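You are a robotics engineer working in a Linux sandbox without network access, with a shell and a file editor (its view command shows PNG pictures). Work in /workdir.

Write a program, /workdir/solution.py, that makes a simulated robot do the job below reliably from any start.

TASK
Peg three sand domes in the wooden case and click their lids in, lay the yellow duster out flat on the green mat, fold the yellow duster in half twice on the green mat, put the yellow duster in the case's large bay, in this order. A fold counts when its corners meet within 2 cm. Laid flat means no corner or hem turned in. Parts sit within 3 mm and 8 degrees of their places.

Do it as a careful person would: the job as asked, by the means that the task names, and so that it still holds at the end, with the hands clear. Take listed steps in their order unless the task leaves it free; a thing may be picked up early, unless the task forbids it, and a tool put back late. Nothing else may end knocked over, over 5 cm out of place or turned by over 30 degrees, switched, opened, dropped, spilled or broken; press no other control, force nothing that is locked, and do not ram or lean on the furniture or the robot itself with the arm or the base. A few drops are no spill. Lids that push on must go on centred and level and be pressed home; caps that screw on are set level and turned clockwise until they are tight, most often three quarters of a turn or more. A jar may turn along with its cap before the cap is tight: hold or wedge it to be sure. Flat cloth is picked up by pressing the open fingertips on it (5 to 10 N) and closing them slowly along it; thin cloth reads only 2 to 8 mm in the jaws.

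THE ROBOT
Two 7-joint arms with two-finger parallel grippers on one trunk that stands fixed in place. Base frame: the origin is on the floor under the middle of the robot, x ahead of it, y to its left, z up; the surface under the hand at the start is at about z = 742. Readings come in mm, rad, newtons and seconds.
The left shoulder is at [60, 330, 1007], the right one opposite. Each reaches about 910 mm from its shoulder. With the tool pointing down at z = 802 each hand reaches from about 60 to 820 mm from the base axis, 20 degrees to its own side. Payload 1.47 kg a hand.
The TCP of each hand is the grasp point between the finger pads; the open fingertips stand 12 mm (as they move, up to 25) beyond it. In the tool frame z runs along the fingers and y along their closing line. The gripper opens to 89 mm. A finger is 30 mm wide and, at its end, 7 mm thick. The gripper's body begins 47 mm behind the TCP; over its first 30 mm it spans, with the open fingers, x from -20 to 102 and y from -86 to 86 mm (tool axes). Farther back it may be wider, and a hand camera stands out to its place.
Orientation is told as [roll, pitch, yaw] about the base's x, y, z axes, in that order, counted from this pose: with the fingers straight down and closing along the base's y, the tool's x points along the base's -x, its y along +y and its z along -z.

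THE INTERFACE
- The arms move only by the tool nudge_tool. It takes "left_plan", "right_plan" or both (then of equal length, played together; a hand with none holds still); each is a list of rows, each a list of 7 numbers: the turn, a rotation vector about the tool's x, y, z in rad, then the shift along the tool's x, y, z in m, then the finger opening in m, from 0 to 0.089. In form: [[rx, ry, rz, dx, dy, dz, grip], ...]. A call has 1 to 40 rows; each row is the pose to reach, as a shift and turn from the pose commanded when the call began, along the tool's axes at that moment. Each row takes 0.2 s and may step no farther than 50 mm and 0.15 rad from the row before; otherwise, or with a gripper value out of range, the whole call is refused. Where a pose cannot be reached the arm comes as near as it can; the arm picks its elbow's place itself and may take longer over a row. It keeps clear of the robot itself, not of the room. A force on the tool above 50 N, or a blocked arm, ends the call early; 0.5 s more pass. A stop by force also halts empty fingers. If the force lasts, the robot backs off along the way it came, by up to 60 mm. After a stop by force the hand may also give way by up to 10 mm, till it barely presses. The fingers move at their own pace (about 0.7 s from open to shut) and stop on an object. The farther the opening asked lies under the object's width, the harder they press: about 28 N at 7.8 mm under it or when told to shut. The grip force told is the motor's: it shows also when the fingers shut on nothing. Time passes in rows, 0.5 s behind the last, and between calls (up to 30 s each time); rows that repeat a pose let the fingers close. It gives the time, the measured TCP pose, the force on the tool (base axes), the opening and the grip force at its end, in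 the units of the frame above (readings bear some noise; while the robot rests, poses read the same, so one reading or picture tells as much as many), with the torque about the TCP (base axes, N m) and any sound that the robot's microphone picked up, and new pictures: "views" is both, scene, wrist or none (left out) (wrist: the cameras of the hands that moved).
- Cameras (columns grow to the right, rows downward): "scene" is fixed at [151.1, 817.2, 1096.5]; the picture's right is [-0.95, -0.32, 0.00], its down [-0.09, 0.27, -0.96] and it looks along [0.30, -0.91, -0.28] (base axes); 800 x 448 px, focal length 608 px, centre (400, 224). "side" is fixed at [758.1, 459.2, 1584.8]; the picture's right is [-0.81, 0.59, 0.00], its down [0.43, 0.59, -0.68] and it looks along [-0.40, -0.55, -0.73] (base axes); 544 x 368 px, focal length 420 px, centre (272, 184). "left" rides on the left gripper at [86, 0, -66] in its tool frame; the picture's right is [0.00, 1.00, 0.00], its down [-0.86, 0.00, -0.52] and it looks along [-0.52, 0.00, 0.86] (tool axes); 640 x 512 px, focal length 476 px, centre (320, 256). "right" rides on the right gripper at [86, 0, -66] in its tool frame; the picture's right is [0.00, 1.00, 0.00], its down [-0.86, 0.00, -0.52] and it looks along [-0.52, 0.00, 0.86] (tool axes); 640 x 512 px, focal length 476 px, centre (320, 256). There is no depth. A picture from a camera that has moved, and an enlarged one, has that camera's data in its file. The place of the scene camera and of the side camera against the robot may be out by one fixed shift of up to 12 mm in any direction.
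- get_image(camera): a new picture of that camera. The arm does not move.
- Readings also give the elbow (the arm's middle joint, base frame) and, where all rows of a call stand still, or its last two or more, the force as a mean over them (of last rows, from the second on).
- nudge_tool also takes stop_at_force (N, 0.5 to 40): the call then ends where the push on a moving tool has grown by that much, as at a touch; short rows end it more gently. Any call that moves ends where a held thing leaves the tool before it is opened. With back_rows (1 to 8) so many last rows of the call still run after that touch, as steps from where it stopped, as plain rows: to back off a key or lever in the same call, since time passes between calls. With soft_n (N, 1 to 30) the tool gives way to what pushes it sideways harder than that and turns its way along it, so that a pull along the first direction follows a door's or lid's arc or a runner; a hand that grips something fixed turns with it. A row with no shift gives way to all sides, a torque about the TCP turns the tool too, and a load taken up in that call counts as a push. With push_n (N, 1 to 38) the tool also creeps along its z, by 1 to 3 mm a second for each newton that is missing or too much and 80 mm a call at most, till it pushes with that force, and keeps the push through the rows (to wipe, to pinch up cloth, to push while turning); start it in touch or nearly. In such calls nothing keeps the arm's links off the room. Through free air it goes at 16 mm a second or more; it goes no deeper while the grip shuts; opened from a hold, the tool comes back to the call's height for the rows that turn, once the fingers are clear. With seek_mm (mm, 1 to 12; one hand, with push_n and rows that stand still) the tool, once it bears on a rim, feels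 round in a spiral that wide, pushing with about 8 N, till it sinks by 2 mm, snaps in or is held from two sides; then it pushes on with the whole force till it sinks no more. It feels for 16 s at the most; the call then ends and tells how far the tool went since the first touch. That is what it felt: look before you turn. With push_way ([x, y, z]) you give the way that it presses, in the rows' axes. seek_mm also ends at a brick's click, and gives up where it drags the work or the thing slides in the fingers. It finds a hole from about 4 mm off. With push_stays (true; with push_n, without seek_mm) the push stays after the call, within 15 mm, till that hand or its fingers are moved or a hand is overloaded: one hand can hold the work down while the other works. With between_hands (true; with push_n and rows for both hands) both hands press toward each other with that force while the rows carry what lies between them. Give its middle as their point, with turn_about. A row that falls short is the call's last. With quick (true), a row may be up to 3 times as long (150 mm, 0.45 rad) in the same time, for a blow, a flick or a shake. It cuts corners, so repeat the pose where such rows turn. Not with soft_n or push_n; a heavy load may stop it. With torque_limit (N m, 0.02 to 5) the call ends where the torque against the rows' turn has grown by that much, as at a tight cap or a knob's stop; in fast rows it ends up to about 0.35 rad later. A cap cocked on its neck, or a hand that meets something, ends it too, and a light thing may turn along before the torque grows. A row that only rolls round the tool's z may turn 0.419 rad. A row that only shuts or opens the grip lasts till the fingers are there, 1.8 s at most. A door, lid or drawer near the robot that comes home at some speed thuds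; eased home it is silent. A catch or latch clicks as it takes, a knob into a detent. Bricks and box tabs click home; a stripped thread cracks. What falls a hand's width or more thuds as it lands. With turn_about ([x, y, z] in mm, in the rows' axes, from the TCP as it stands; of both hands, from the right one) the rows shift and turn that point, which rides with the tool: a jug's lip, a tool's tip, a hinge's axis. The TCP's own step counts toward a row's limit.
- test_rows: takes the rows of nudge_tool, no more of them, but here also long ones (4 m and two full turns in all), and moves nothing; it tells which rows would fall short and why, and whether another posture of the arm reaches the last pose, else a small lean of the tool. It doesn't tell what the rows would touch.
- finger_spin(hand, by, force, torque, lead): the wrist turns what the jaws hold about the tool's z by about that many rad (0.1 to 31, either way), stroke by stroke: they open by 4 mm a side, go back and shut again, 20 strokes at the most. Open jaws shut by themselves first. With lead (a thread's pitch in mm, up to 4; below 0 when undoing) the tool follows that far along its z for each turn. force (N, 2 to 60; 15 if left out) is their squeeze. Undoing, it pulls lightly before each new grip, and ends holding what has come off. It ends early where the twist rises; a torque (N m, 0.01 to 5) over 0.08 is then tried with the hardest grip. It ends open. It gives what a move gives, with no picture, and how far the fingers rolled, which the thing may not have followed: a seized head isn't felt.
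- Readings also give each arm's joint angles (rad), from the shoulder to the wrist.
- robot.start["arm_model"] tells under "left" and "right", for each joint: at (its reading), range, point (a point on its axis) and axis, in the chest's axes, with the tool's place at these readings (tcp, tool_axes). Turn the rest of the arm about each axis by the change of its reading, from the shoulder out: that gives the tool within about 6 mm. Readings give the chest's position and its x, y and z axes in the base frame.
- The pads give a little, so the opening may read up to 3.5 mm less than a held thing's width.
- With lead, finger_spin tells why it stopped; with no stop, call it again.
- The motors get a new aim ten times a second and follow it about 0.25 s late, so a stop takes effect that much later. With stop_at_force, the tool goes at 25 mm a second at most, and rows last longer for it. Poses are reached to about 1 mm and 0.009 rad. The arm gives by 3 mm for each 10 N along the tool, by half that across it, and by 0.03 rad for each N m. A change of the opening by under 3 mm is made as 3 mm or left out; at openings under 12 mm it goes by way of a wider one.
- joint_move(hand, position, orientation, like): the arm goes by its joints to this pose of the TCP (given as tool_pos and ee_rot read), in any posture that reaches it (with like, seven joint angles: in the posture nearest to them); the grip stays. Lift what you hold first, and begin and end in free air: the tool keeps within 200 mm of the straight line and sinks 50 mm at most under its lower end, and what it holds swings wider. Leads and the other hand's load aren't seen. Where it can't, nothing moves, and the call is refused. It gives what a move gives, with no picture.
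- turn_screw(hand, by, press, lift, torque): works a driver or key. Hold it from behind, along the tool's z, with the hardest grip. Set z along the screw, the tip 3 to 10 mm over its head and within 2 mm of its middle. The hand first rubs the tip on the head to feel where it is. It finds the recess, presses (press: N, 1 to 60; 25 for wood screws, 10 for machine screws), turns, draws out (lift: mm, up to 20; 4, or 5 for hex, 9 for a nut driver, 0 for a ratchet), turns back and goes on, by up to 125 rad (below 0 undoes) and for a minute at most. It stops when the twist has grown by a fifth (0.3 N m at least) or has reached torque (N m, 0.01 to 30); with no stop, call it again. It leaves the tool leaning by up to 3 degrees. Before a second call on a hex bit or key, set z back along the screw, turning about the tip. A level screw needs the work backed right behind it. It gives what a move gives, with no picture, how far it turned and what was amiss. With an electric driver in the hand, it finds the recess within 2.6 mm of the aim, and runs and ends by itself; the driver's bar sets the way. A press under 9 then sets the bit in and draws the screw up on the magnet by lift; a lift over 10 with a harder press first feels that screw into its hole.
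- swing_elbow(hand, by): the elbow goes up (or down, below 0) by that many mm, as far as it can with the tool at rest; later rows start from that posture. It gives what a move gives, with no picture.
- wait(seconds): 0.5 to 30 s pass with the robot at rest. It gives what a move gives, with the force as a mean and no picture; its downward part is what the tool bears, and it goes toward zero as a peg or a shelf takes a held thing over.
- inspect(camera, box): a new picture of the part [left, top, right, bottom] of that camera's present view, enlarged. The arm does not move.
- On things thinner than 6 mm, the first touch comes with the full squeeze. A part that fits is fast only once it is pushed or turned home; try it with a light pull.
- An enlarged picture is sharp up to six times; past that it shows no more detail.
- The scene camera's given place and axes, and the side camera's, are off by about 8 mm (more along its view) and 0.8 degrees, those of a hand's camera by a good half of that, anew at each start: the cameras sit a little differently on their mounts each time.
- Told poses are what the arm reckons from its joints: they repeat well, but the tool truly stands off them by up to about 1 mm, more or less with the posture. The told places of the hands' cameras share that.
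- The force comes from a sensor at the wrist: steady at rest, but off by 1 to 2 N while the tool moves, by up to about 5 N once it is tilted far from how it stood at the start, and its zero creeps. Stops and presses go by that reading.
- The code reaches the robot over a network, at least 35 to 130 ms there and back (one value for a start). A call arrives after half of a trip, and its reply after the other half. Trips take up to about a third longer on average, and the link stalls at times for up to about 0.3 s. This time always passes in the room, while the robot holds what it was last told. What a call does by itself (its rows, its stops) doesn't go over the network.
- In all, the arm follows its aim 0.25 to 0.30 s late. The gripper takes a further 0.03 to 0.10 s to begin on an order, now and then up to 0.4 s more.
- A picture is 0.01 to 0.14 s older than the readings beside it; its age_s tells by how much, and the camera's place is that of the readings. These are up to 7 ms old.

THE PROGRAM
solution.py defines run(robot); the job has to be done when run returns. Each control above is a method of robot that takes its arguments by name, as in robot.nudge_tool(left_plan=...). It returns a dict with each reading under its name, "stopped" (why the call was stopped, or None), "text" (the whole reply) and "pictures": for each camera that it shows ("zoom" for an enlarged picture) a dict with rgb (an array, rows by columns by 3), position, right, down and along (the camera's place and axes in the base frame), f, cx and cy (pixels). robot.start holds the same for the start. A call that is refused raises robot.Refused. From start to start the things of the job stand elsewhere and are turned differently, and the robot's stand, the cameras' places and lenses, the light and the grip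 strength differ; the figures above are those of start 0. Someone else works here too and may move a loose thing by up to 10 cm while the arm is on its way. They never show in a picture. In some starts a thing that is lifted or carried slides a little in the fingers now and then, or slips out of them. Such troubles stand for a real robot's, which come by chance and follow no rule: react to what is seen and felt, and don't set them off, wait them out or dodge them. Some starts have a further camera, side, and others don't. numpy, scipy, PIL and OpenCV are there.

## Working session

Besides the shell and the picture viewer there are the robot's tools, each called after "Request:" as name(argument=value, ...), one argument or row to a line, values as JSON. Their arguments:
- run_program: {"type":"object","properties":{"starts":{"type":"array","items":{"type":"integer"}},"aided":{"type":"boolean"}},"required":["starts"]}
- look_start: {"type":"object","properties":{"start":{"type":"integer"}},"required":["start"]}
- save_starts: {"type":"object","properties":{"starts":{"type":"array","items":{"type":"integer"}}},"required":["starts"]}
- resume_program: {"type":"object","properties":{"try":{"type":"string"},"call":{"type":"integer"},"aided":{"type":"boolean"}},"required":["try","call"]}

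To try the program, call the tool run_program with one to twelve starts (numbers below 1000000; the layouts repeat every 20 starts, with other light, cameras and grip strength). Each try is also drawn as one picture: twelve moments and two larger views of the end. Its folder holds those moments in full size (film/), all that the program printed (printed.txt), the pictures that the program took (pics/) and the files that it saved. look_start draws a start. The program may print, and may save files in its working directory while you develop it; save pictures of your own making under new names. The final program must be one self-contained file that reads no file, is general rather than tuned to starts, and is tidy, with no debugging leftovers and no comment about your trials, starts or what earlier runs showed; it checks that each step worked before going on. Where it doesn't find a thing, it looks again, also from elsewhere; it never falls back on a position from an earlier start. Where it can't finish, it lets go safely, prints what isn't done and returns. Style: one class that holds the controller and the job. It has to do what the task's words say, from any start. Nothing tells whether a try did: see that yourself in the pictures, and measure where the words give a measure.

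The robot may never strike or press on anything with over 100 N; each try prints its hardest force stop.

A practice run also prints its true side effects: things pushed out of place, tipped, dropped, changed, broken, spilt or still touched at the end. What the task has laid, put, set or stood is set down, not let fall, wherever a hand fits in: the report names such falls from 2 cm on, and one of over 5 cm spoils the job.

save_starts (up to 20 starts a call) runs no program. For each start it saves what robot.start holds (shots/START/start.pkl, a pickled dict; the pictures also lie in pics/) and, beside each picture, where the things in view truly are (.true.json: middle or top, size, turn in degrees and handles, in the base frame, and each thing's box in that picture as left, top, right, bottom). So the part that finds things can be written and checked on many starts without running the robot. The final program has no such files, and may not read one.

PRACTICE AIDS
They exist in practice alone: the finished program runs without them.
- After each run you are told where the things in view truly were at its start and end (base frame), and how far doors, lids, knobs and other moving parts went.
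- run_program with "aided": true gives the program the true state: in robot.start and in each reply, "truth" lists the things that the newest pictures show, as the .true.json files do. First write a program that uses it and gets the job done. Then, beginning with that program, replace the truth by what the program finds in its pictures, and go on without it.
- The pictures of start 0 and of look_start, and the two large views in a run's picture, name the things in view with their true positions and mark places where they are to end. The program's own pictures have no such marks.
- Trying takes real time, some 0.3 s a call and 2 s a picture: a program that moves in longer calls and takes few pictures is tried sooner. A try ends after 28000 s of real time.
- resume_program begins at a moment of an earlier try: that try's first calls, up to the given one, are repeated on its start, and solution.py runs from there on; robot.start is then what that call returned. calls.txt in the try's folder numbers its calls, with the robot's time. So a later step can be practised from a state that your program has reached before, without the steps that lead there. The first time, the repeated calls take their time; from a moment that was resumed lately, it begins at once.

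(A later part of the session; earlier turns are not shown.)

```bash
cd /workdir; cat src/e_cloth.py | head -420
```

```text
    # ------------------------------------------------------------------ the duster: looking and pinching

    def rest_pose(self, hand):
        place = np.array([480, self.case[1] + 290, 1040] if hand == 'left' else [560, self.wall + 230, 1040])
        return place, np.array([self.easy_yaw(hand, place), 0, 0]), 89

    def park(self, hand):
        if norm(self.place[hand] - self.rest_pose(hand)[0]) > 20:
            self.travel({hand: self.rest_pose(hand)}, 860)

    def find_duster(self):
        """Looks down on the mat beside the case, and again from elsewhere until the whole duster shows."""
        over = np.array([self.near_x + 180, self.case[1] - 305])
        for attempt in range(5):
            pose = self.view_pose('right', at(over, TABLE), 560, -1.5 * np.pi)
            self.travel({'left': self.rest_pose('left'), 'right': (*pose, 89)}, 860)
            for h in HANDS:
                self.tidy_arm(h)
            self.open_wide('right')
            shape = self.duster_shape(self.picture('right'))
            self.cloth_truth()  #dbg
            if shape is not None and shape.cut is None:
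                return shape
            self.log('look again', None if shape is None else shape.cut)  #dbg
            aim = shape.cut if shape is not None else self.case[:2] + [100 * attempt - 100, -100]
            over = over + unit(aim - over) * 90
        raise Trouble('the duster is not to be seen whole')

    @staticmethod
    def spot(xy, ridge, inward, opening=40, play=0.0, neat=False, deeper=None, most=np.inf):
        """A place to pinch: the way its ridge will run (give or take play) and the way into the cloth. In a neat
        pinch the inner finger stays put, and the ridge is spread out afterwards. The spot moves by deeper for each
        mm more of opening; a pinch thicker than most has caught a second layer."""
        return SimpleNamespace(xy=xy, ridge=ridge, inward=inward, opening=opening, play=play, neat=neat, most=most,
                               deeper=inward / 2 if deeper is None else deeper, shut=xy + neat * inward * opening / 2)

    def pinch_poses(self, hand, spot):
        """The ways in which a hand can stand on a spot with its fingers' faces along the spot's ridge."""
        found, easy = [], self.easy_yaw(hand, spot.xy)
        floor = min(self.ground(spot.xy, 0), CASE_FLOOR)
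        tips = UP * tip_length(spot.opening)
        fingers = tips + [[x, s * (spot.opening / 2 + y), z] for x in (-16, 16) for s in (-1, 1) for y, z in ((8, 0), (20, -25))]
        for half_turn, off in itertools.product((0, 1, -1), (0, 0.25, -0.25, 0.5, -0.5, 0.8, -0.8, 1.2, -1.2, 1.57)):
            if abs(off) <= spot.play:
                yaw = easy + wrap(spot.ridge - easy, np.pi) + half_turn * np.pi + off
                pose = self.best_pose(hand, at(spot.xy, floor), yaw, leans=np.outer(np.arange(-12, 16) * -0.05, heading(yaw)))
                pose.cost = 2 * pose.cost + abs(off) + 0.15 * abs(yaw - easy)
                axes = axes_of(pose.attitude)
                pose.place = pose.place + axes @ (FINGERTIP - tips)
                outer = pose.place + fingers @ axes.T
                if pose.lack < 6 and (self.ground(outer[:, :2], 6) <= np.maximum(outer[:, 2], floor)).all():
                    found.append(pose)
        return sorted(found, key=lambda pose: pose.cost)[:5]

    def hover(self, openings, ways, clear=45):
        """Brings the hands over the first poses of their ways, ready to follow them."""
        self.travel({h: (*self.free_pose(h, way[0].place + UP * clear, way[0].attitude), openings[h]) for h, way in ways.items()}, 850)
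        for h, way in ways.items():
            self.mind_elbow(h, [(pose.place, pose.attitude) for pose in way] + [(way[-1].place + UP * 60, way[-1].attitude)])

    def press(self, hands, force):
        """Lowers fingertips that stand just over the cloth until they press on it."""
        for _ in range(3):
            self.shift(hands, 0, push_n=force, hold=3)
            hands = [h for h in hands if self.read(h, 'wrist_force')[2] < 0.65 * force]
            if not hands:
                return

    def work_fingers(self, openings, drifts, force):
        """Slowly opens or shuts fingertips that press on the cloth, while each hand moves by its drift. The fingers
        grow longer as they shut, so the hands make up for that."""
        steps = int(max(abs(opening - self.grip[h]) for h, opening in openings.items()) // 6.5) + 1
        ways = {}
        for h, opening in openings.items():
            first, along = self.grip[h], axes_of(self.attitude[h])[:, 2] * (1 if opening > self.grip[h] else 0.7)
            ways[h] = [(self.place[h] + drifts[h] * (w - first) / (opening - first) + along * (tip_length(first) - tip_length(w)), None, w)
                       for w in np.maximum(np.linspace(first, opening, steps + 1)[1:], 12)]
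        self.play(ways, hold=1, push_n=force)

    def gather(self, poses, openings, drifts, force=7):
        """Presses the open fingertips down at these poses, shuts them slowly and lifts them a little. Meanwhile each
        hand moves by its drift times the way of a finger."""
        hands = list(poses)
        self.play({h: [(pose.place + UP * 25, pose.attitude, openings[h]), (pose.place + UP * 5, None, None)]
                   for h, pose in poses.items()}, step=25)
        self.press(hands, force)
        self.say('press', hands)  #dbg
        with suppress(Slipped):
            self.work_fingers(dict.fromkeys(hands, 12), {h: drifts[h] * (openings[h] - 12) / 2 for h in hands}, force)
        self.say('worked', hands)  #dbg
        stalled = hands
        for drift, opening in ((5, 7), (0, 0), (0, 0)):
            with suppress(Slipped):
                self.play({h: [(self.place[h] + UP * 3 + drifts[h] * drift, None, opening), (None, None, None), (None, None, 0)]
                           for h in stalled})
            self.say('shut', stalled)  #dbg
            stalled = [h for h in stalled if self.read(h, 'finger_force') < 14 and self.read(h, 'width') > 5]
            if not stalled:
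                break
        self.lift(hands, 25)
        self.say('lifted', hands)  #dbg

    def pinch(self, spots, ways, clear=45, tries=4):
        """Pinches up a ridge of cloth at each spot. A hand that misses tries again with a larger bite, and one that
        has caught two layers with a smaller one."""
        hands, places = list(spots), {h: ways[h][0].place for h in spots}
        self.hover({h: spots[h].opening for h in hands}, ways, clear)
        for h, spot in spots.items():
            spot.outer = -np.sign(axes_of(ways[h][0].attitude)[:2, 1] @ spot.inward)
        for attempt in range(tries):
            self.gather({h: SimpleNamespace(place=places[h], attitude=ways[h][0].attitude) for h in hands},
                        {h: spots[h].opening for h in hands}, {h: -self.outward(h, spots[h]) * spots[h].neat for h in hands})
            widths = {h: self.read(h, 'width') for h in hands}
            hands = [h for h in hands if widths[h] < 1.8 or (widths[h] > spots[h].most and attempt < 2)]
            if not hands:
                return
            self.log('MISS', hands, widths)  #dbg
            held = {h: spots[h] for h in (hands if attempt < tries - 1 else spots) if self.holds(h)}
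            if held:
                self.shift(held, -UP * 24, step=13)
                self.spread(held)
            for h in hands:
                bite = -8 if widths[h] >= 1.8 else 8 if spots[h].opening >= 40 else 5
                spots[h].opening, places[h] = spots[h].opening + bite, places[h] + at(spots[h].deeper * bite, 0)
        self.lift(list(spots), 45)
        raise Trouble('a pinch missed')

    def outward(self, hand, spot):
        """The level way from the inner finger to the outer one."""
        return at(unit(axes_of(self.attitude[hand])[:2, 1]), 0) * spot.outer

    def lift(self, hands, by):
        """Raises the hands, also where something slips from them on the way."""
        ways = {h: [(*self.free_pose(h, self.place[h] + UP * by, self.attitude[h]), None)] if by > 30
                else [(self.place[h] + UP * by, None, None)] for h in hands}
        for _ in range(3):
            with suppress(Slipped):
                return self.play(ways, step=15)

    def holds(self, hand):
        return self.grip[hand] < 5 and self.read(hand, 'width') > 0.6

    def spread(self, spots, sweep=0):
        """Undoes pinches: the fingers press and open, in a neat pinch the outer one alone, and move outward by sweep."""
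        self.press(spots, 4)
        openings = {h: spot.opening + 8 for h, spot in spots.items()}
        self.work_fingers(openings, {h: self.outward(h, spot) * (spot.neat * openings[h] / 2 + sweep) for h, spot in spots.items()}, 4)
        self.say('spread', spots)  #dbg

    def canted(self, hand, tip, outward):
        """A pose with the fingertips at tip, and the outer one a little lower than the inner where the arm allows."""
        yaw, lean = self.attitude[hand][0], self.attitude[hand][1:]
        leans = np.outer(np.arange(-15, 16) * 0.05, heading(yaw)) - 0.02 * outward[:2]
        pose = self.best_pose(hand, tip, yaw, leans[norm(leans - lean).argmin()], leans)
        return pose if pose.lack < 10 else self.best_pose(hand, tip, yaw, lean)

    def release(self, spots, onward=None):
        """Lets go of cloth that lies. Either the ridges are tipped over by that much in the way of the drag, or the
        hands land inward, so that the loose corners trail under the outer fingers, and these spread the ridges out."""
        if onward is None:
            sweep, out = 14, {h: self.outward(h, spot) for h, spot in spots.items()}
            self.carry_cloth({h: [self.canted(h, at(self.fingertip(h) - out[h] * sweep, TABLE + 5), out[h])] for h in spots}, step=7)
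            self.spread(spots, sweep)
        else:
            self.shift(spots, -UP * 10, step=7)
            self.play({h: [(None, None, 20), (self.place[h] + UP * 6, None, None),
                           (*self.free_pose(h, self.place[h] + at(onward, 9), self.attitude[h]), None)] for h in spots}, step=14)
        self.lift(list(spots), 45)

    def let_go(self):
        """Lays whatever cloth the hands still hold on the mat, opens them and lifts them clear."""
        for _ in range(4):
            try:
                if self.read('right', 'elbow')[1] < self.wall + 145:
                    self.shift(['right'], np.array([50.0, 30, 5]), step=20)
                holding = [h for h in HANDS if self.holds(h)]
                if len(holding) == 1 and self.fingertip(holding[0])[2] > TABLE + 120:
                    self.park(OTHER[holding[0]])
                    above = at([self.near_x + 170, self.left_y - 130], self.fingertip(holding[0])[2])
                    self.carry_cloth({holding[0]: [self.best_pose(holding[0], above, self.attitude[holding[0]][0])]}, step=35)
                if holding:
                    tips = {h: self.fingertip(h) for h in holding}
                    self.carry_cloth({h: [self.best_pose(h, at(tip, self.ground(tip[:2], 25) + 20), self.attitude[h][0], self.attitude[h][1:])]
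                                      for h, tip in tips.items()}, step=35)
                    self.shift(holding, 0, grip=30, hold=1)
                for h in HANDS:
                    if self.fingertip(h)[2] < TABLE + 80:
                        self.lift([h], 60)
                return self.park('left')
            except Trouble as trouble:
                self.log('TROUBLE again', trouble)  #dbg
        self.shift(HANDS, UP * 20, grip=30, hold=1)

    # ------------------------------------------------------------------ the duster: laying

    def lay_by_one(self, spot):
        """Hangs the duster from one spot and drags it out on the mat, so that a corner trails on the left.
        Gives the place where the hand let go, or None if the spot is out of reach."""
        start, end = np.array([self.near_x + 50, self.left_y - 15]), np.array([self.near_x + 290, self.left_y - 360])
        best = None
        for pose in self.pinch_poses('right', spot):
            yaw = pose.attitude[0]
            turn = np.clip(self.easy_yaw('right', end) - yaw, -1, 1)
            way = [self.best_pose('right', tip, yaw + turn * s) for s, tip in
                   ((0.2, at(spot.xy, TABLE + 230)), (1, at(start, TABLE + 455)),
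                    (1, at((start + end) / 2, TABLE + 230)), (1, at(end, TABLE + 18)))]
            cost = pose.cost + sum(p.cost for p in way) / 4
            if max(p.lack for p in way) < 15 and (best is None or cost < best[0]):
                best = cost, pose, way
        if best is None:
            return None
        _, pose, way = best
        self.pinch({'right': spot}, {'right': [pose] + way}, clear=90)
        self.play({'right': [(p.place, p.attitude, None) for p in way[:2]]}, hold=2)
        self.play({'right': [(p.place, p.attitude, None) for p in way[2:]]}, step=38)
        self.say('laid', ['right'])  #dbg
        self.release({'right': spot}, unit(end - start) * 22)
        return end

    @staticmethod
    def lay(end, drag, length, longest, tip=None, from_left=False):
        """A two-handed lay: where it ends, whether it is dragged away from the robot (1) or towards it (-1), the
        length that hangs below the hands, the most that may lie between them, and how far the pinches are tipped over."""
        return SimpleNamespace(end=np.array(end), drag=np.array([drag, 0.0]), length=length, longest=longest, tip=tip, from_left=from_left)

    @staticmethod
    def stations(held, lay, span):
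        """The stations from the pinch up to where the cloth hangs, and from there down to where it lies and up again."""
        middle, angle = (held['left'] + held['right']) / 2, bearing(held['left'] - held['right'])
        turn = wrap(np.pi / 2 - angle)
        end = lay.end - [0, span / 2 * lay.from_left]
        hang = end - lay.drag * (lay.length + 30)
        up = [(middle + (hang - middle) * onward ** 2, angle + turn * onward, TABLE + 25 + lay.length * rise, turn * onward)
              for onward, rise in ((0.25, 0.34), (0.5, 0.68), (0.75, 1), (1, 1))]
        down = [(hang + (end - hang) * s, angle + turn, TABLE + height, turn) for s, height in
                ((0, lay.length + 22), (0.33, lay.length * 0.7), (0.66, lay.length * 0.36), (0.9, 30), (1, 13 if lay.tip else 20))]
        return up, down + [(end + lay.drag * (lay.tip or 0), angle + turn, TABLE + 70, turn)]

    def pair_way(self, hand, yaw, stations, span):
        """A hand's poses at stations (middle, direction from right to left, height, turn from the pinch)."""
        return [self.best_pose(hand, at(middle + SIGN[hand] * heading(angle) * span / 2, z), yaw + turn) for middle, angle, z, turn in stations]

    def plan_pair(self, spots, lay=None):
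        """Chooses how two hands stand on their spots so that both can follow the whole lay; None if they cannot."""
        held = {h: spots[h].shut for h in HANDS}
        near = norm(held['left'] - held['right'])
        choices = {}
        for h in HANDS:
            choices[h] = []
            for pose in self.pinch_poses(h, spots[h]):
                way = [pose]
                for part, span in enumerate((near, max(near, lay.longest - 8)) if lay else ()):
                    way += self.pair_way(h, pose.attitude[0], self.stations(held, lay, span)[part], span)
                if max(p.lack for p in way) < 15:
                    choices[h].append((pose.cost + np.mean([p.cost for p in way]), way))
        best = None
        for (left_cost, left), (right_cost, right) in itertools.product(*choices.values()):
            gap = min(self.arms_gap(a, b) for a, b in zip(left, right))
            cost = left_cost + right_cost + max(20 - gap, 0) / 20
            if gap > -2 and (best is None or cost < best.cost):
                best = SimpleNamespace(cost=cost, gap=gap, spots=spots, lay=lay, ways={'left': left, 'right': right})
        return best

    def lay_by_two(self, plan, slack=1.0):
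        """Pinches, hangs the duster taut between the hands and drags it down onto its place."""
        spots, lay = plan.spots, plan.lay
        self.log('plan cost %.2f gap %.0f' % (plan.cost, plan.gap))  #dbg
        self.pinch(spots, plan.ways)
        yaws = {h: plan.ways[h][0].attitude[0] for h in HANDS}
        held = {h: self.fingertip(h)[:2] for h in HANDS}
        span = norm(held['left'] - held['right']) - slack

        def follow(stations, **options):
            self.carry_cloth({h: self.pair_way(h, yaws[h], stations, span) for h in HANDS}, **options)

        up = self.stations(held, lay, max(span, lay.longest - 40))[0]
        follow(up, step=40, hold=1)
        self.say('up', HANDS)  #dbg
        if lay.longest > span:
            slack, span = span, lay.longest
            follow(up[-1:], stop_at_force=2.5)
            self.say('taut from %.0f to %.0f' % (slack, norm(self.fingertip('left') - self.fingertip('right'))), HANDS)  #dbg
            span = max(slack, norm(self.fingertip('left') - self.fingertip('right')) - 8)
        down = self.stations(held, lay, span)[1]
        self.mind_elbow('right', [(pose.place, pose.attitude) for pose in self.pair_way('right', yaws['right'], down, span)])
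        follow(down[:1], hold=2)
        follow(down[1:-1], step=32)
        self.say('laid', HANDS)  #dbg
        self.release(spots, lay.tip and lay.drag * lay.tip)

    def both_ways(self, a, b):
        """Two places as (left hand's, right hand's), the likelier order first."""
        middle = (a.point + b.point) / 2
        across = perp(sum(unit(middle - self.shoulder[h][:2]) for h in HANDS))
        return [(a, b), (b, a)][::1 if (a.point - b.point) @ across > 0 else -1]

    # ------------------------------------------------------------------ the duster: unfolding

    def tip_near(self, shape, index):
        """The outline's tip at this index, or a blunt one made there."""
        point = shape.line[index]
        near = [t for t in shape.tips if norm(t.point - point) < 22]
        if not near:
            near = [SimpleNamespace(index=index, point=point, real=0.0, blunt=10.0, inward=unit(shape.centre - point))]
            shape.tips += near
        return min(near, key=lambda t: norm(t.point - point))

    def plan_ends(self, shape, head):
        """A lay by the corner that trailed behind one hand and by the duster's other end."""
        first = self.tip_near(shape, np.argmax(norm(shape.line - head)))
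        last = self.tip_near(shape, np.argmax(norm(shape.line - first.point)))
        for left, right in self.both_ways(first, last):
            across = unit(left.point - right.point)
            spots = {h: self.spot(t.point + unit(t.inward + s * across) * 28, bearing(across), s * across, play=1.57)
                     for h, t, s in (('left', left, -1), ('right', right, 1))}
            plan = self.plan_pair(spots, self.lay([self.near_x + 25, self.left_y - 20], -1, 0.92 * SIDE, 1.35 * SIDE, 22, True))
            if plan:
                plan.likely = [(np.array([1, 0]), 1.0)] + [
                    (unit([-0.3, s]), 0.8 if t is first else 0.35) for t, s in ((left, 1), (right, -1))]
                return plan
        return None

    def plan_hem(self, shape, likely, over):
        """A lay by two neighbouring corners. The outline's tips may be where a fold meets a hem; likely tells in
        which ways the last lay has put true corners outermost, and how surely."""
        openness = np.clip((shape.area / DUSTER.prod() - 0.5) / 0.3, 0.25, 0.8)
        known = [(self.tip_near(shape, np.argmax(shape.line @ way)), value) for way, value in likely]
        for tip in shape.tips:
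            tip.trust = max([openness * tip.real] + [value + 0.3 * tip.real for t, value in known if t is tip])
        found = []
        for a, b in itertools.permutations(shape.tips, 2):
            between = np.roll(shape.line, -a.index, 0)[:(b.index - a.index) % len(shape.line)]
            chord = norm(b.point - a.point)
            if 0.6 * SIDE < chord < 1.12 * SIDE and 2 * len(between) < 1.4 * chord:
                bow = abs(cross(between - a.point, unit(b.point - a.point))).max()
                found.append((a.trust + b.trust - bow / 80 - max(abs(chord - 0.97 * SIDE) - 20, 0) / 100, a, b))
        for score, a, b in sorted(found, key=lambda f: -f[0]):
            self.log('hem', np.round(a.point), np.round(b.point), round(score, 2), round(a.real, 1), round(b.real, 1))  #dbg
            inward = perp(unit(b.point - a.point))
            plans = [self.plan_drag(left, right, inward, over, 3.2 if openness < 0.3 else np.inf) for left, right in self.both_ways(a, b) if score > 0.7]
            if any(plans):
                return min(filter(None, plans), key=lambda plan: plan.cost + 0.5 * plan.lay.drag[0])
        return None

    def plan_drag(self, left, right, inward, over, most):
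        """A lay with the hem ahead, and with the same face up unless the duster is to be turned over."""
        across = unit(left.point - right.point)
        onward = np.sign(cross(across, inward)) * (-1 if over else 1)
        spots = {'left': self.corner_spot(left, -across, inward, most), 'right': self.corner_spot(right, across, inward, most)}
        x = self.near_x + 15 + 30 * over if onward < 0 else max(self.near_x - 25, self.mat[0] + 20) + SIDE + 15 - 30 * over
        plan = self.plan_pair(spots, self.lay([x, self.left_y - SIDE / 2 - 22], onward, SIDE - 15, SIDE - 20, 50 if over else None))
        if plan:
            plan.likely = [(unit([-onward, s]), 0.7) for s in (0.8, -0.8)] + [
                (unit([onward, s]), min(0.4, 0.4 * tip.trust)) for tip, s in ((left, 1), (right, -1))]
        return plan

    def corner_spot(self, tip, along, inward, most):
        if tip.real > 0.5:
            return self.spot(tip.corner + along * 30 + inward * 15, bearing(inward), along, 40, 0.5, True, along / 2 + 0.7 * inward, most)
        into = unit(2 * tip.inward + inward + along)
        return self.spot(tip.point + into * 32, bearing(perp(into)), into, play=1.2, neat=True)

    def single_spots(self, shape, anywhere):
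        """Spots to hang the duster from: the outline's far tips, unless anywhere will do, then any part of its rim."""
        for tip in sorted(shape.tips, key=lambda t: -norm(t.point - shape.centre) * self.random.uniform(0.6, 1)) * (not anywhere):
            yield self.spot(tip.point + tip.inward * 26, bearing(tip.inward), tip.inward, play=1.57)
        for point in self.random.permutation(shape.line[::15]):
            inward = unit(shape.centre - point)
            yield self.spot(point + inward * 26, bearing(inward), inward, play=1.57)

    def pull_hem(self, square, way):
        """Presses two fingertips on the corners of the far hem (way 1) or the near one (-1), and draws them outward
        and apart. Tells whether they were in reach."""
        k = int(np.argmax((square.corners + np.roll(square.corners, -1, 0))[:, 0] * way))
        corners = np.roll(square.corners, -k, 0)
        inward = perp(unit(corners[1] - corners[0]))
        ends = [SimpleNamespace(point=p, blunt=b) for p, b in zip(corners[:2], np.roll(square.blunt, -k))]
        left, right = self.both_ways(*ends)[0]
        across = unit(left.point - right.point)
        spots = {h: self.spot(end.point + unit(inward - s * across) * (17 + end.blunt), bearing(inward), inward, 0, play=0.8)
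                 for h, end, s in (('left', left, 1), ('right', right, -1))}
        plan = self.plan_pair(spots)
        if plan is None:
            return False
        room = corners[:2, 0].min() - self.near_x + 5 if way < 0 else self.near_x + 410 - corners[:2, 0].max()
        onward = -inward * np.clip(room, 0, 75)
        apart = across * (max(square.sides[k - 2] - square.sides[k], 0) + left.blunt + right.blunt + 8) / 2
        for h, s in zip(HANDS, (1, -1)):
            attitude = plan.ways[h][0].attitude
            plan.ways[h].append(self.best_pose(h, at(spots[h].xy + onward + s * apart, TABLE), attitude[0], attitude[1:],
                                               np.outer(np.arange(-15, 16) * 0.05, heading(attitude[0]))))
        self.hover(dict.fromkeys(HANDS, 0), plan.ways)
        self.play({h: [(start.place + UP * 5, start.attitude, None)] for h, (start, _) in plan.ways.items()}, step=22)
        self.press(HANDS, 4)
        self.say('press', HANDS)  #dbg
        self.play({h: [(self.place[h] + end.place - start.place, end.attitude, None)] for h, (start, end) in plan.ways.items()},
                  step=12, hold=1, push_n=4)
        self.say('pulled', HANDS)  #dbg
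        self.lift(HANDS, 45)
        return True

    def press_on(self, hand, way, opening):
        """Presses a hand's fingertips on the duster at the first pose of its way."""
        self.park(OTHER[hand])
        self.hover({hand: opening}, {hand: way}, 50)
        self.play({hand: [(way[0].place + UP * 12, way[0].attitude, None)]}, step=20)
        self.press([hand], 4)
        self.say('press', [hand])  #dbg

    def iron(self, corner, out, cant, length):
        """Flattens a corner: of two fingertips on the duster, the inner one holds it down while the outer one, higher
        by the cant, strokes out to the corner. Tells whether the corner was in reach."""
        out, self.end = unit(out), dict.fromkeys(HANDS, 0)
        floor = min(self.ground(corner - out * 60, 0), CASE_FLOOR)
        points, options = np.array([at(corner - out * (14 + length * s), floor) for s in (1, 0.5)]), []
        for h in HANDS:
            attitudes, costs, _ = self.leanings(h, points, self.yaw_along(h, corner, perp(out)), 0.0, True)
            options.append((costs[0] + norm(corner - self.fingertip(h)[:2]) / 5000, h, attitudes[0]))
        cost, hand, attitude = min(options, key=lambda option: option[0])
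        self.log('iron', hand, np.round(corner), np.round(out, 2), cant, 'cost %.2f' % cost)  #dbg
```

```bash
cd /workdir; sed -n 420,520p src/e_cloth.py; echo ------; diff <(sed -n '/def iron(/,$p' src_054/e_cloth.py) <(sed -n '/def iron(/,$p' src/e_cloth.py)
```

```text
        self.log('iron', hand, np.round(corner), np.round(out, 2), cant, 'cost %.2f' % cost)  #dbg
        if cost > 1.5:
            return False
        self.press_on(hand, [self.pose_at(hand, point, attitude + np.r_[0, out * cant], 12) for point in points], 12)
        self.work_fingers({hand: 12 + length}, {hand: at(out, 0) * length / 2}, 4)
        self.say('ironed', [hand])  #dbg
        self.lift([hand], 45)
        return True

    def smooth(self, square):
        """Irons the corner that is turned in the most or has the most rucks near it; tells whether there was one."""
        rucks = [square.rucks[norm(square.rucks - corner) < 110] for corner in square.corners]
        needs = 40 * np.maximum(square.blunt - 7.5, 0) + list(map(len, rucks))
        k = needs.argmax()
        corner = square.corners[k]
        out = unit(corner - square.corners[[k - 1, k - 3]]).sum(0) / 2
        if len(rucks[k]) > 15 and square.blunt[k] < 12:
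            out = out + unit(corner - np.median(rucks[k], 0))
        self.log('SMOOTH', np.round(needs), np.round(square.blunt))  #dbg
        return needs[k] > 15 and self.iron(corner, out, 0.025, 76)

    def look_in_case(self):
        """Looks down on the case's large bay; gives the duster's outline."""
        pic = self.look_down(placed([BAY_OFFSET, 0], self.case), 400)
        self.case = self.refine_box(pic, CASE_HALF, CASE_TOP, self.case)
        return self.duster_shape(pic, CASE_FLOOR + 6)

    def fetch_back(self, shape):
        """Takes the duster out of the case and lays it on the mat."""
        centre = local((self.look_in_case() or shape).centre, self.case)
        xy = placed(np.clip(centre - [BAY_OFFSET, 0], -50, 50) + [BAY_OFFSET, 0], self.case)
        spot = self.spot(xy, self.case[2], perp(heading(self.case[2])), play=1.57)
        poses = self.pinch_poses('left', spot)
        if not poses:
            raise Trouble('the duster is out of reach')
        self.pinch({'left': spot}, {'left': poses[:1]})
        self.carry_cloth({'left': [self.best_pose('left', at(xy, TABLE + 400), poses[0].attitude[0])]}, step=35)
        self.let_go()

    @staticmethod
    def flaw(square):
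        """By how many mm the outline falls short of that of a flat rectangle."""
        if square is None:
            return np.inf
        return max(square.wavy, square.blunt.max() - 2, abs(square.sides[:2] - square.sides[2:]).max() / 2, square.skew / 5,
                   DUSTER.sum() + 4 - square.sides.sum() / 2)

    def flatten(self, likely):
        """Works the duster open by turns of hanging and dragging it, then smooths it; gives its outline. A corner
        that stays turned in is underneath, and comes on top when the duster is turned over."""
        head, chores = None, []
        hangs = closed_lays = open_lays = troubles = 0
        while self.reply['t'] < TIME_LIMIT and troubles < 9:
            try:
                self.tag = 'top'  #dbg
                shape = self.find_duster()
                square = self.square_of(shape)
                flaw = self.flaw(square)
                self.log('ROUND after %.0f' % flaw, 'area', round(shape.area), square and ('sides', np.round(square.sides).tolist(), 'wavy', round(square.wavy), 'blunt', np.round(square.blunt).tolist(), 'skew', round(square.skew), 'rucks', len(square.rucks)))  #dbg
                if self.ground(shape.centre, 0) > TABLE:
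                    self.log('DO fetch')  #dbg
                    self.fetch_back(shape)
                    head, likely, chores = None, [], []
                    continue
                done = False
                while chores and 8 < flaw < 65 and not done:
                    chore = chores.pop(0)
                    done = self.smooth(square) if chore == 'smooth' else (chore > 0 or flaw < 25) and self.pull_hem(square, chore)
                if done:
                    self.log('DO', chore)  #dbg
                    continue
                if flaw < 11 + min(open_lays, 2) and square.blunt.max() < 10:
                    if square.centre[0] < self.near_x + 205 or not self.pull_hem(square, -1):
                        return square
                    self.log('DO nearer')  #dbg
                    continue
                closed_lays = 0 if shape.area > 0.7 * DUSTER.prod() else closed_lays
                open_lays = open_lays + 1 if flaw < 45 else 0
                if head is not None:
                    plan, slack = self.plan_ends(shape, head), 25
                else:
                    over = open_lays % 4 == 3 and square.blunt.max() > 12
                    plan, slack = self.plan_hem(shape, likely, over) if closed_lays < 2 else None, 4
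                self.log('DO', 'one' if plan is None else 'hem%+d' % plan.lay.drag[0] + ' over' * bool(plan.lay.tip) if head is None else 'ends')  #dbg
                hem, head, likely, chores = head is None, None, [], []
                if plan:
                    closed_lays += hem
                    self.lay_by_two(plan, slack)
                    likely, chores = plan.likely, ['smooth'] if plan.lay.tip else [1, 'smooth', 'smooth', -1]
                else:
                    hangs, closed_lays = hangs + 1, 0
                    head = next((end for end in map(self.lay_by_one, self.single_spots(shape, hangs % 2 == 0)) if end is not None), None)
                troubles = 0
            except Trouble as trouble:
                self.log('TROUBLE', trouble)  #dbg
                troubles += 1
                self.let_go()
        raise Trouble('the duster does not come flat')
------
30c30
<         return needs[k] > 15 and self.iron(corner, out, self.mode['smooth'], 76)
---
>         return needs[k] > 15 and self.iron(corner, out, 0.025, 76)
34,36c34
<         pose = self.view_pose('left', at(placed([BAY_OFFSET, 0], self.case), TABLE), 400, -1.5 * np.pi)
<         self.travel({'left': (*pose, 89), 'right': self.rest_pose('right')}, 860)
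<         pic = self.picture('left')
---
>         pic = self.look_down(placed([BAY_OFFSET, 0], self.case), 400)
64,65c62,63
<         hangs = closed_lays = open_lays = 0
<         while self.reply['t'] < TIME_LIMIT:
---
>         hangs = closed_lays = open_lays = troubles = 0
>         while self.reply['t'] < TIME_LIMIT and troubles < 9:
104a103
>                 troubles = 0
106a106
>                 troubles += 1
```

```bash
cd /workdir; cat src/d_1parts.py
```

```text
    # ------------------------------------------------------------------ domes and lids: taking them up

    def clearance(self, points):
        """How far points lie from the mat, the board, and the case with its pegs and pegged domes."""
        z, (x, y) = points[..., 2], np.moveaxis(local(points, self.case), -1, 0)
        bays = np.minimum(*(outside(abs(x - middle) - half, abs(y) - BAY_HALF, CASE_FLOOR - z)
                            for middle, half in ((BAY_OFFSET, BAY_HALF), (PEG_OFFSET, PEG_BAY_HALF))))
        gaps = [z - TABLE, np.maximum(outside(abs(x) - CASE_HALF[0], abs(y) - CASE_HALF[1], z - CASE_TOP), -bays)]
        for row, pegged in zip(PEG_ROW, self.pegged):
            radius, top = (21, DOME.seat + DOME.foot) if pegged else (PEG.radius, PEG_TOP)
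            gaps.append(outside(np.hypot(x - PEG_OFFSET, y - row) - radius, z - top))
        if self.board is not None:
            gaps.append(outside(*np.moveaxis(abs(local(points, self.board)) - BOARD_HALF, -1, 0), z - BOARD_TOP))
        return np.min(gaps, 0)

    def crowding(self, points, but):
        """How far points lie from the loose things, all but the one at this place."""
        gaps = [np.full(points.shape[:-1], 99.0)]
        for solid in (DOME, LID):
            gaps += [norm(points - p) - 1.3 * solid.radius for p in self.loose[solid.kind] if norm(p - but) > solid.radius + 8]
        return np.min(gaps, 0)

    def look_at(self, aim, tilt):
        """Takes the left camera to where it sees a thing from above, or that much aslant, with nothing in the way."""
        easy, options = self.easy_yaw('left', aim), []
        for yaw in easy + np.arange(-6, 7) * 0.42:
            place, attitude = self.view_pose('left', aim, 170 if tilt else 220, yaw, tilt)
            eye = unit(place + axes_of(attitude) @ CAMERA - aim)
            sight = aim + np.linspace(12, 60, 13)[:, None] * eye
            room = min(self.clearance(sight).min(), self.crowding(sight, aim).min(), LID.radius + 3)
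            options.append((0.5 * abs(yaw - easy) + 0.5 * abs(yaw - self.attitude['left'][0]) + 12 * abs(np.arccos(eye[2]) - tilt)
                            - room + self.misfit('left', place[None], attitude[None])[0], place, attitude))
        self.travel({'left': (*min(options, key=lambda option: option[0])[1:], 89)}, 830)

    def examine(self, solid, guess):
        """The pose of a dome or lid near guess, from a look from above and one aslant; None if there is none."""
        reach = 0.5 * solid.radius + 8
        self.look_at(guess, 0)
        wide = self.picture('left')
        self.case = self.refine_box(wide, CASE_HALF, CASE_TOP, self.case)
        if self.board is not None:
            self.board = self.refine_box(wide, BOARD_HALF, BOARD_TOP, self.board)
        pics = [self.zoom('left', guess, 1.2 * solid.radius + reach)]
        part = self.fit(solid, pics, guess, reach)
        self.tell('top', part)  #dbg
        if part.match < 0.3:
            return None
        guess = on_plane(pics[0], project(pics[0], part.centre), guess[2])
        self.look_at(guess, CAMERA_TILT)
        pics.append(self.zoom('left', guess, 1.2 * solid.radius + 9))
        part = self.fit(solid, pics, guess, 7)
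        self.tell('both', part)  #dbg
        gap = self.clearance(part.centre - UP * solid.foot)
        if part.tilt < 0.06 and abs(gap) < 2:
            part.centre = part.centre - UP * gap
        return part if part.match > 0.42 else None

    def plan_grasp(self, part):
        """How the fingers can close on a part: along its axis if it stands, else from straight above, and then best
        across its axis, with the part at the pads' corner over which the hand will tip to stand it up.
        The hand leans only as far as the arm needs it to."""
        solid, stands = part.solid, part.tilt < 0.5
        easy = self.easy_yaw('left', part.centre)
        shape = np.r_[finger_points(solid.opening), finger_points(solid.width)]
        yaws, offsets, depths = np.array(list(itertools.product(
            easy + wrap(self.case[2] - easy, np.pi / 32) + np.arange(-27, 28) * np.pi / 32,
            np.linspace(-1, 1, 9) * (9.0 if solid is LID else 4), solid.depths if stands else (5.6, 4.9, 4.2, 3.5)))).T
        cost = 0.15 * abs(yaws - easy) + 0.9 * (depths.max() - depths)
        if stands:
            cost += 0.1 * abs(offsets)
        else:
            askew = abs(wrap(yaws + np.pi - bearing(part.axis)))
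            cost += np.minimum(3 * askew + 0.6 * (offsets - offsets.min()), 4 + 0.1 * abs(offsets))
        for pitch, inward in ((0, 0), (0.1, 0), (-0.1, 0), (0, 0.06), (0.2, 0), (-0.2, 0), (0, 0.12), (0.3, 0), (-0.3, 0), (0.45, 0)):
            attitudes = np.c_[yaws, pitch * heading(yaws).T + inward * heading(easy) - unit(part.axis[:2]) * part.tilt * stands]
            axes = axes_of(attitudes)
            places = part.centre - offsets[:, None] * axes[..., 0] + (depths - tip_length(solid.width))[:, None] * axes[..., 2]
            reached = np.flatnonzero(self.misfit('left', places, attitudes, 145) == 0)
            points = places[reached, None] + shape @ axes[reached].transpose(0, 2, 1)
            gaps = self.clearance(points).min(1)
            if (gaps > 0.5).any():
                crowded = np.maximum(8 - self.crowding(points, part.centre).min(1), 0)
                k = reached[np.argmin(cost[reached] + 0.6 * np.maximum(3.5 - gaps, 0) + 0.3 * crowded + 100 * (gaps <= 0.5))]
                ways = [axes[k] @ [aside, 0, -2 * solid.foot - 18] for aside in (0, 3, -3, 6, -6)]
                rooms = [min(self.clearance(places[k] + np.linspace(0.15, 1, 9)[:, None, None] * way + shape @ axes[k].T).min(), 4)
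                         for way in ways]
                self.log('grasp yaw %.2f pitch %.2f %.2f off %.1f depth %.1f gap %.1f cost %.1f' % (yaws[k], pitch, inward, offsets[k], depths[k], gaps[reached == k][0], cost[k]), np.round(rooms, 1))  #dbg
                return SimpleNamespace(place=places[k], attitude=attitudes[k], way=ways[np.argmax(rooms)], room=max(rooms))
        return None

    def make_room(self, part):
        """Pushes the board a little away from a part that lies close beside it; tells whether it did."""
        if self.board is None or self.board_pushes > 2:
            return False
        beside = local(part.centre, self.board)
        if not 0 < outside(*(abs(beside) - BOARD_HALF)) < 32:
            return False
        across = np.argmax(abs(beside) - BOARD_HALF)
        out, along = np.eye(2)[across] * np.sign(beside[across]), np.eye(2)[1 - across]
        easy = self.easy_yaw('left', part.centre)
        attitude = np.array([easy + wrap(self.board[2] + bearing(along) - easy, np.pi), 0, 0])
        for share in sorted(np.linspace(-0.8, 0.8, 17), key=abs):
            start, end = (at(placed(BOARD_HALF * (out + share * along) + out * off, self.board), TABLE + 2.5) + FINGERTIP
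                          for off in (10, -4))
            points = start + finger_points(0) @ axes_of(attitude).T
            if (min(self.clearance(points).min(), self.crowding(points, part.centre).min(), norm(points - part.centre).min() - 11) > 1.5
                    and self.misfit('left', start[None], attitude[None], 145)[0] < 10):
                self.board_pushes += 1
                self.travel({'left': (start + UP * 35, attitude, 0)}, 830)
                if not self.feel(start, 5):
                    self.feel(end, 12)
                    self.shift(['left'], 3 * unit(start - end))
                self.shift(['left'], UP * 60)
                return True
        return False

    def feel(self, place, force, step=5):
        """Moves the left hand slowly to a place; tells whether it met something on the way."""
        self.play({'left': [(place, None, None)]}, step=step, stop_at_force=force)
        return bool(self.reply['stopped'])

    def raise_elbow(self):
        """Brings the left elbow to its highest, where the arm reckons its hand's place most truly."""
        top = self.arm('left', self.place['left'][None], self.attitude['left'][None]).elbow[0, 2]
        if top - self.read('left', 'elbow')[2] > 20:
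            self.log('raise elbow', np.round(top), self.read('left', 'elbow'), self.read('left', 'joint angles'))  #dbg
            with suppress(Trouble):
                self.order(self.robot.swing_elbow, hand='left', by=float(top - self.read('left', 'elbow')[2]))
            self.log('   raised', self.read('left', 'elbow'), self.read('left', 'joint angles'), np.round(self.read('left', 'tool_pos') - self.place['left'], 1), self.notes())  #dbg
            self.sync('left')

    def take(self, part, grasp):
        solid, axes = part.solid, axes_of(grasp.attitude)
        self.travel({'left': (grasp.place + grasp.way + UP * 8, grasp.attitude, solid.opening)}, 830)
        self.raise_elbow()
        self.play({'left': [(grasp.place + grasp.way, grasp.attitude, None)]}, hold=1)
        if self.feel(grasp.place, 6) and norm(self.place['left'] - grasp.place) > 1.7:
            raise Trouble(f'the fingers met something beside a {solid.kind}')
        self.play({'left': [(None, None, solid.width + 3), (None, None, solid.width - 1), (None, None, solid.width - 8)]}, hold=2)
        self.say('gripped %s' % np.round(self.read('left', 'tool_pos') - grasp.place, 1), ['left'])  #dbg
        if self.read('left', 'width') < solid.width - 5 or self.read('left', 'finger_force') < 4:
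            raise Trouble(f'the fingers missed a {solid.kind}')
        offset = (part.centre - self.read('left', 'tool_pos')) @ axes * [1, 0, 1]
        self.held = SimpleNamespace(solid=solid, offset=offset, taken=offset, axis=part.axis @ axes)
        self.play({'left': [(self.place['left'] + unit(grasp.way) * 14, None, None)]}, step=7)
        self.play({'left': [(at(self.place['left'], CARRY_HEIGHT), None, None)]}, step=25)

    def holding_pose(self, centre, yaw):
        """The tool's pose that has the held part upright at centre."""
        axes = axes_of([yaw, 0, 0])
        axis = axes @ self.held.axis
        axes = Rotation.from_rotvec(unit(np.cross(axis, UP)) * np.arccos(np.clip(axis[2], -1, 1))).as_matrix() @ axes
        return centre - axes @ self.held.offset, attitude_of(axes, yaw)

    def set_down(self):
        """Sets the held part on bare mat, as nearly upright as the hand can tip it."""
        held, here = self.held, self.place['left']
        free = self.free[self.free[:, 0] > self.mat[0] + 100] if len(self.free) > 9 else np.array([at(here, TABLE)])
        spot = free[np.argmin(norm(free - here) + 9 * np.maximum(abs(norm((free - self.shoulder['left'])[:, :2]) - 440) - 130, 0))]
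        easy = self.easy_yaw('left', spot)
        yaws, tips = np.array(list(itertools.product(easy + np.arange(-13, 14) * 0.2, np.arange(-3, 23) * 0.05))).T
        attitudes = np.c_[yaws, -tips[:, None] * heading(yaws).T]
        axes = axes_of(attitudes)
        rise = (axes @ held.axis)[:, 2]
        radii, heights = np.concatenate(held.solid.parts).T
        under = (np.outer(np.sqrt(1 - np.minimum(rise ** 2, 1)), radii) - np.outer(rise, heights)).max(1)
        fingers = -((finger_points(held.solid.width) - held.offset) @ axes.transpose(0, 2, 1))[..., 2].min(1)
        places = spot + UP * np.maximum(under, fingers)[:, None] - axes @ held.offset
        k = np.argmin(np.arccos(np.clip(rise, -1, 1)) + 0.2 * np.maximum(fingers - under, 0) + 0.03 * abs(yaws - easy)
                      + self.misfit('left', places, attitudes))
        self.log('set down at', np.round(spot), 'yaw %.2f tip %.2f tilt %.2f drop %.1f' % (yaws[k], tips[k], np.arccos(min(rise[k], 1)), fingers[k] - under[k]))  #dbg
        middle, level = places[k] + axes[k] @ held.offset + UP * 14, attitudes[k] * [1, 0, 0]
        self.carry(middle + UP * 10 - axes_of(level) @ held.offset, level)
        self.play({'left': [(middle - axes_of(o) @ held.offset, o, None) for o in np.linspace(level, attitudes[k], 4)[1:]]}, hold=1)
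        self.feel(places[k], 3)
        self.drop_hold()

    def carry(self, place, attitude):
        """Takes the held part to a pose, gently and over all that stands on the table."""
        start = self.place['left']
        height = max(start[2], place[2], CARRY_HEIGHT)
        self.play({'left': [(at(start, height), None, None), (at(place, height), attitude, None), (place, None, None)]}, step=35, hold=1)

    def drop_hold(self, spare=8.0):
        """Opens the fingers a little round the held part and draws them off it."""
        solid, self.held = self.held.solid, None
        self.play({'left': [(None, None, solid.width + w) for w in (-2, 2, spare)]}, hold=2)
        self.shift(['left'], UP * (2 * solid.foot + 8), step=10)
        self.shift(['left'], UP * 35)

    # ------------------------------------------------------------------ domes and lids: putting them in

    def aim_at(self, target, place, gap):
        """Holds the part upright at a gap over a target, and looks at both until they are in line.
        Gives the place of the target's top, and the tool's pose that has the part's foot on it."""
        held, easy = self.held, self.easy_yaw('left', place)
        yaw = easy + wrap(self.case[2] - easy, np.pi)
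        for look in range(4):
            top = place + UP * target.parts[-1][-1, 1]
            pose = self.holding_pose(top + UP * (gap + held.solid.foot), yaw)
            if norm(pose[1][1:]) > held.solid.slant:
                raise Trouble(f'the {held.solid.kind} sits askew in the fingers')
            if not look:
                self.carry(*pose)
                self.raise_elbow()
            elif norm(pose[0] - self.place['left']) < 2.5 and norm(pose[1] - self.attitude['left']) < 0.06:
                return top, pose[0] - UP * gap, pose[1]
            else:
                self.play({'left': [(*pose, None)]}, hold=1)
            here, axes = self.read('left', 'tool_pos'), self.tool_axes('left')
            centre, axis = here + axes @ held.offset, axes @ held.axis
            pics = [self.zoom('left', centre, 1.2 * held.solid.radius + 5)]
            part = self.refine(held.solid, pics, centre, axis, 0.7, 0.1)
            slid = self.fit(held.solid, pics, centre, 6, 0.7, axis)
            self.tell('held %s' % np.round((part.centre - here) @ axes - held.offset, 1), part); self.tell('slid', slid)  #dbg
            part = slid if slid.score > 1.15 * part.score + 3 else part
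            seen = self.fit_upright(target, [self.zoom('left', place, 1.2 * target.radius + 9)], place, 7, 2 if target is DOME else 0.05)
            self.tell('target %s' % np.round(seen.centre - place, 1), seen)  #dbg
            if part.match < 0.25 or seen.match < 0.28:
                raise Trouble(f'the {held.solid.kind} or its place is not where it should be')
            held.offset, held.axis, place = (part.centre - here) @ axes, part.axis @ axes, seen.centre
        raise Trouble(f'the {held.solid.kind} does not come in line')

    def insert(self, target, place, gap, depth, enough):
        """Lowers the held part onto or into a target, by that depth if it will go, and at least far enough.
        Where it bears on the rim, it is lifted and aimed again, a hair aside from the third time on. The camera
        is unsure of the part's height in the fingers, so the height at which it was taken counts too."""
        for attempt in range(5):
            top, touch, attitude = self.aim_at(target, place, gap)
            touch = touch + at(0.5 * (attempt > 1) * heading(2.1 * attempt), 0)
            for height in (12, 8, 5, 3):
                self.play({'left': [(touch + UP * height, attitude, None)]}, step=18, hold=1)
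                self.log('  line', np.round(self.read('left', 'tool_pos') - touch, 2))  #dbg
            self.feel(touch - UP * depth, 4, step=1.5)
            self.say('in %s' % np.round(self.read('left', 'tool_pos') - touch, 1), ['left'])  #dbg
            risen = np.clip(self.held.taken[2] - self.held.offset[2], 0, 0.6)
            if touch[2] + risen - self.read('left', 'tool_pos')[2] > enough:
                return
            self.shift(['left'], UP * 15, step=8)
            place = at(top, place[2])
        raise Trouble(f'a {self.held.solid.kind} does not go in')

    def peg_dome(self, k):
        self.insert(PEG, self.peg(k), 55, PEG_TOP - CASE_FLOOR, 3.5)
        self.shift(['left'], 0, push_n=4, hold=4)
        self.drop_hold(7)
        seat, pics = at(self.peg(k), DOME.seat), []
        for tilt in (CAMERA_TILT, 0):
            self.look_at(seat + UP * DOME.foot, tilt)
            pics.append(self.zoom('left', seat, 38))
        dome = self.fit(DOME, pics, seat, 6, 0.5)
        self.tell('seat %s' % np.round(dome.centre - seat, 1), dome)  #dbg
        self.pegged[k] = dome.match > 0.3 and dome.tilt < 0.08 and norm(dome.centre[:2] - seat[:2]) < 8 and abs(dome.centre[2] - seat[2]) < 4.5

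    def lid_in_collar(self, k):
        """The place of the lid in this peg's dome, once home; None if the collar shows empty."""
        seat = at(self.peg(k), DOME.seat)
        self.look_at(seat + UP * DOME.foot, 0)
        pic = self.zoom('left', seat, 34)
        collar = at(self.fit_upright(DOME, [pic], seat, 7).centre, LID.seat)
        rings = collar + np.c_[heading(np.arange(24) * np.pi / 12).T, np.zeros(24)] * np.array([3.5, 7.2, 11.5])[:, None, None]
        inside, rim, around = cv2.remap(pic['rgb'][..., 1], project(pic, rings).astype(np.float32), None, cv2.INTER_LINEAR)
        self.log('collar', np.round(collar, 1), np.percentile(inside, 30), np.median(rim), around.max())  #dbg
        return collar if np.percentile(inside, 30) > 0.65 * np.median(rim) > around.max() else None

    def click_lid(self, k):
        """Sets the held lid in the collar and presses it with the shut fingertips, harder each time, until it snaps.
        The arm gives outward under a push, so the hand draws inward by as much. A lid that will not snap is cocked,
        and has to be taken out again."""
        snaps = self.snaps
        self.insert(DOME, at(self.peg(k), DOME.seat), 26, 2.8, 1.1)
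        self.drop_hold()
        home = False
        for force in (10, 16, 22, 0):
            lid = self.lid_in_collar(k)
            if lid is None or home or not force:
                break
            handle, easy = lid + UP * LID_HANDLE + FINGERTIP, self.easy_yaw('left', lid)
            self.travel({'left': (handle + UP * 25, np.array([easy, 0, 0]), 0)})
            self.shift(['left'], -UP * 19, step=10, hold=1)
            self.feel(handle - UP * 2, 2, step=2)
            self.say('on handle %.1f' % (self.read('left', 'tool_pos')[2] - handle[2]), ['left'])  #dbg
            self.shift(['left'], at(0.12 * force * heading(easy), 0), push_n=force, step=0.4, hold=4)
            self.say('pressed %.1f' % (self.read('left', 'tool_pos')[2] - handle[2]), ['left'])  #dbg
            height = self.read('left', 'tool_pos')[2] - handle[2]
            home = abs(height) < 2.5 and (self.snaps > snaps or force > 20 and height < -0.5)
            self.shift(['left'], UP * 30, step=15)
        self.lidded[k] = bool(home and lid is not None)
        self.cocked = [] if home or lid is None else [lid + UP * 3]

    def next_part(self, solid):
        """Examines the likely places, those that misled before last, until a dome or lid shows."""
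        for guess in sorted(self.loose[solid.kind], key=lambda p: sum(norm(p - q) < 8 for q in self.mistaken))[:5]:
            part = self.examine(solid, guess)
            if part:
                part.guess = guess
                return part
            self.mistaken.append(guess)
        return None

    def fit_parts(self, solid, done, put_in):
        """Brings a dome or a lid to each peg where it is not yet done."""
        unseen = 0
        for _ in range(20):
            if all(done) or unseen > 7:
                break
            try:
                self.look_over(unseen)
                part = self.next_part(solid)
                if part is None:
                    unseen += 1
                    continue
                grasp = self.plan_grasp(part)
                if (grasp is None or grasp.room < 2.5) and self.make_room(part):
                    continue
                if grasp is None:
                    self.mistaken.append(part.guess)
                    unseen += 1
                    continue
                self.take(part, grasp)
                self.cocked = [p for p in self.cocked if p is not part.guess]
                if part.tilt < 0.5:
                    put_in(done.index(False))
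                else:
                    self.set_down()
            except Trouble as trouble:
                self.log('TROUBLE', trouble)  #dbg
                self.recover()
        if not all(done):
            raise Trouble(f'{sum(map(bool, done))} of 3 {solid.kind}s are in place')

    def recover(self):
        """Frees the left hand: it backs off, and sets down what it still holds."""
        for _ in range(3):
            try:
                if self.held and self.read('left', 'width') < self.held.solid.width - 5:
                    self.held = None
                if not self.held:
                    self.shift(['left'], 0, grip=min(self.read('left', 'width') + 6, 89), hold=1)
                self.lift(['left'], max(850 - self.place['left'][2], 5))
                if self.held:
                    self.set_down()
                return
            except Trouble as trouble:
                self.log('TROUBLE again', trouble)  #dbg
                self.free = self.free[norm(self.free - self.fingertip('left') * [1, 1, 0] - UP * TABLE) > 60]
        raise Trouble('the left hand cannot be freed')
```

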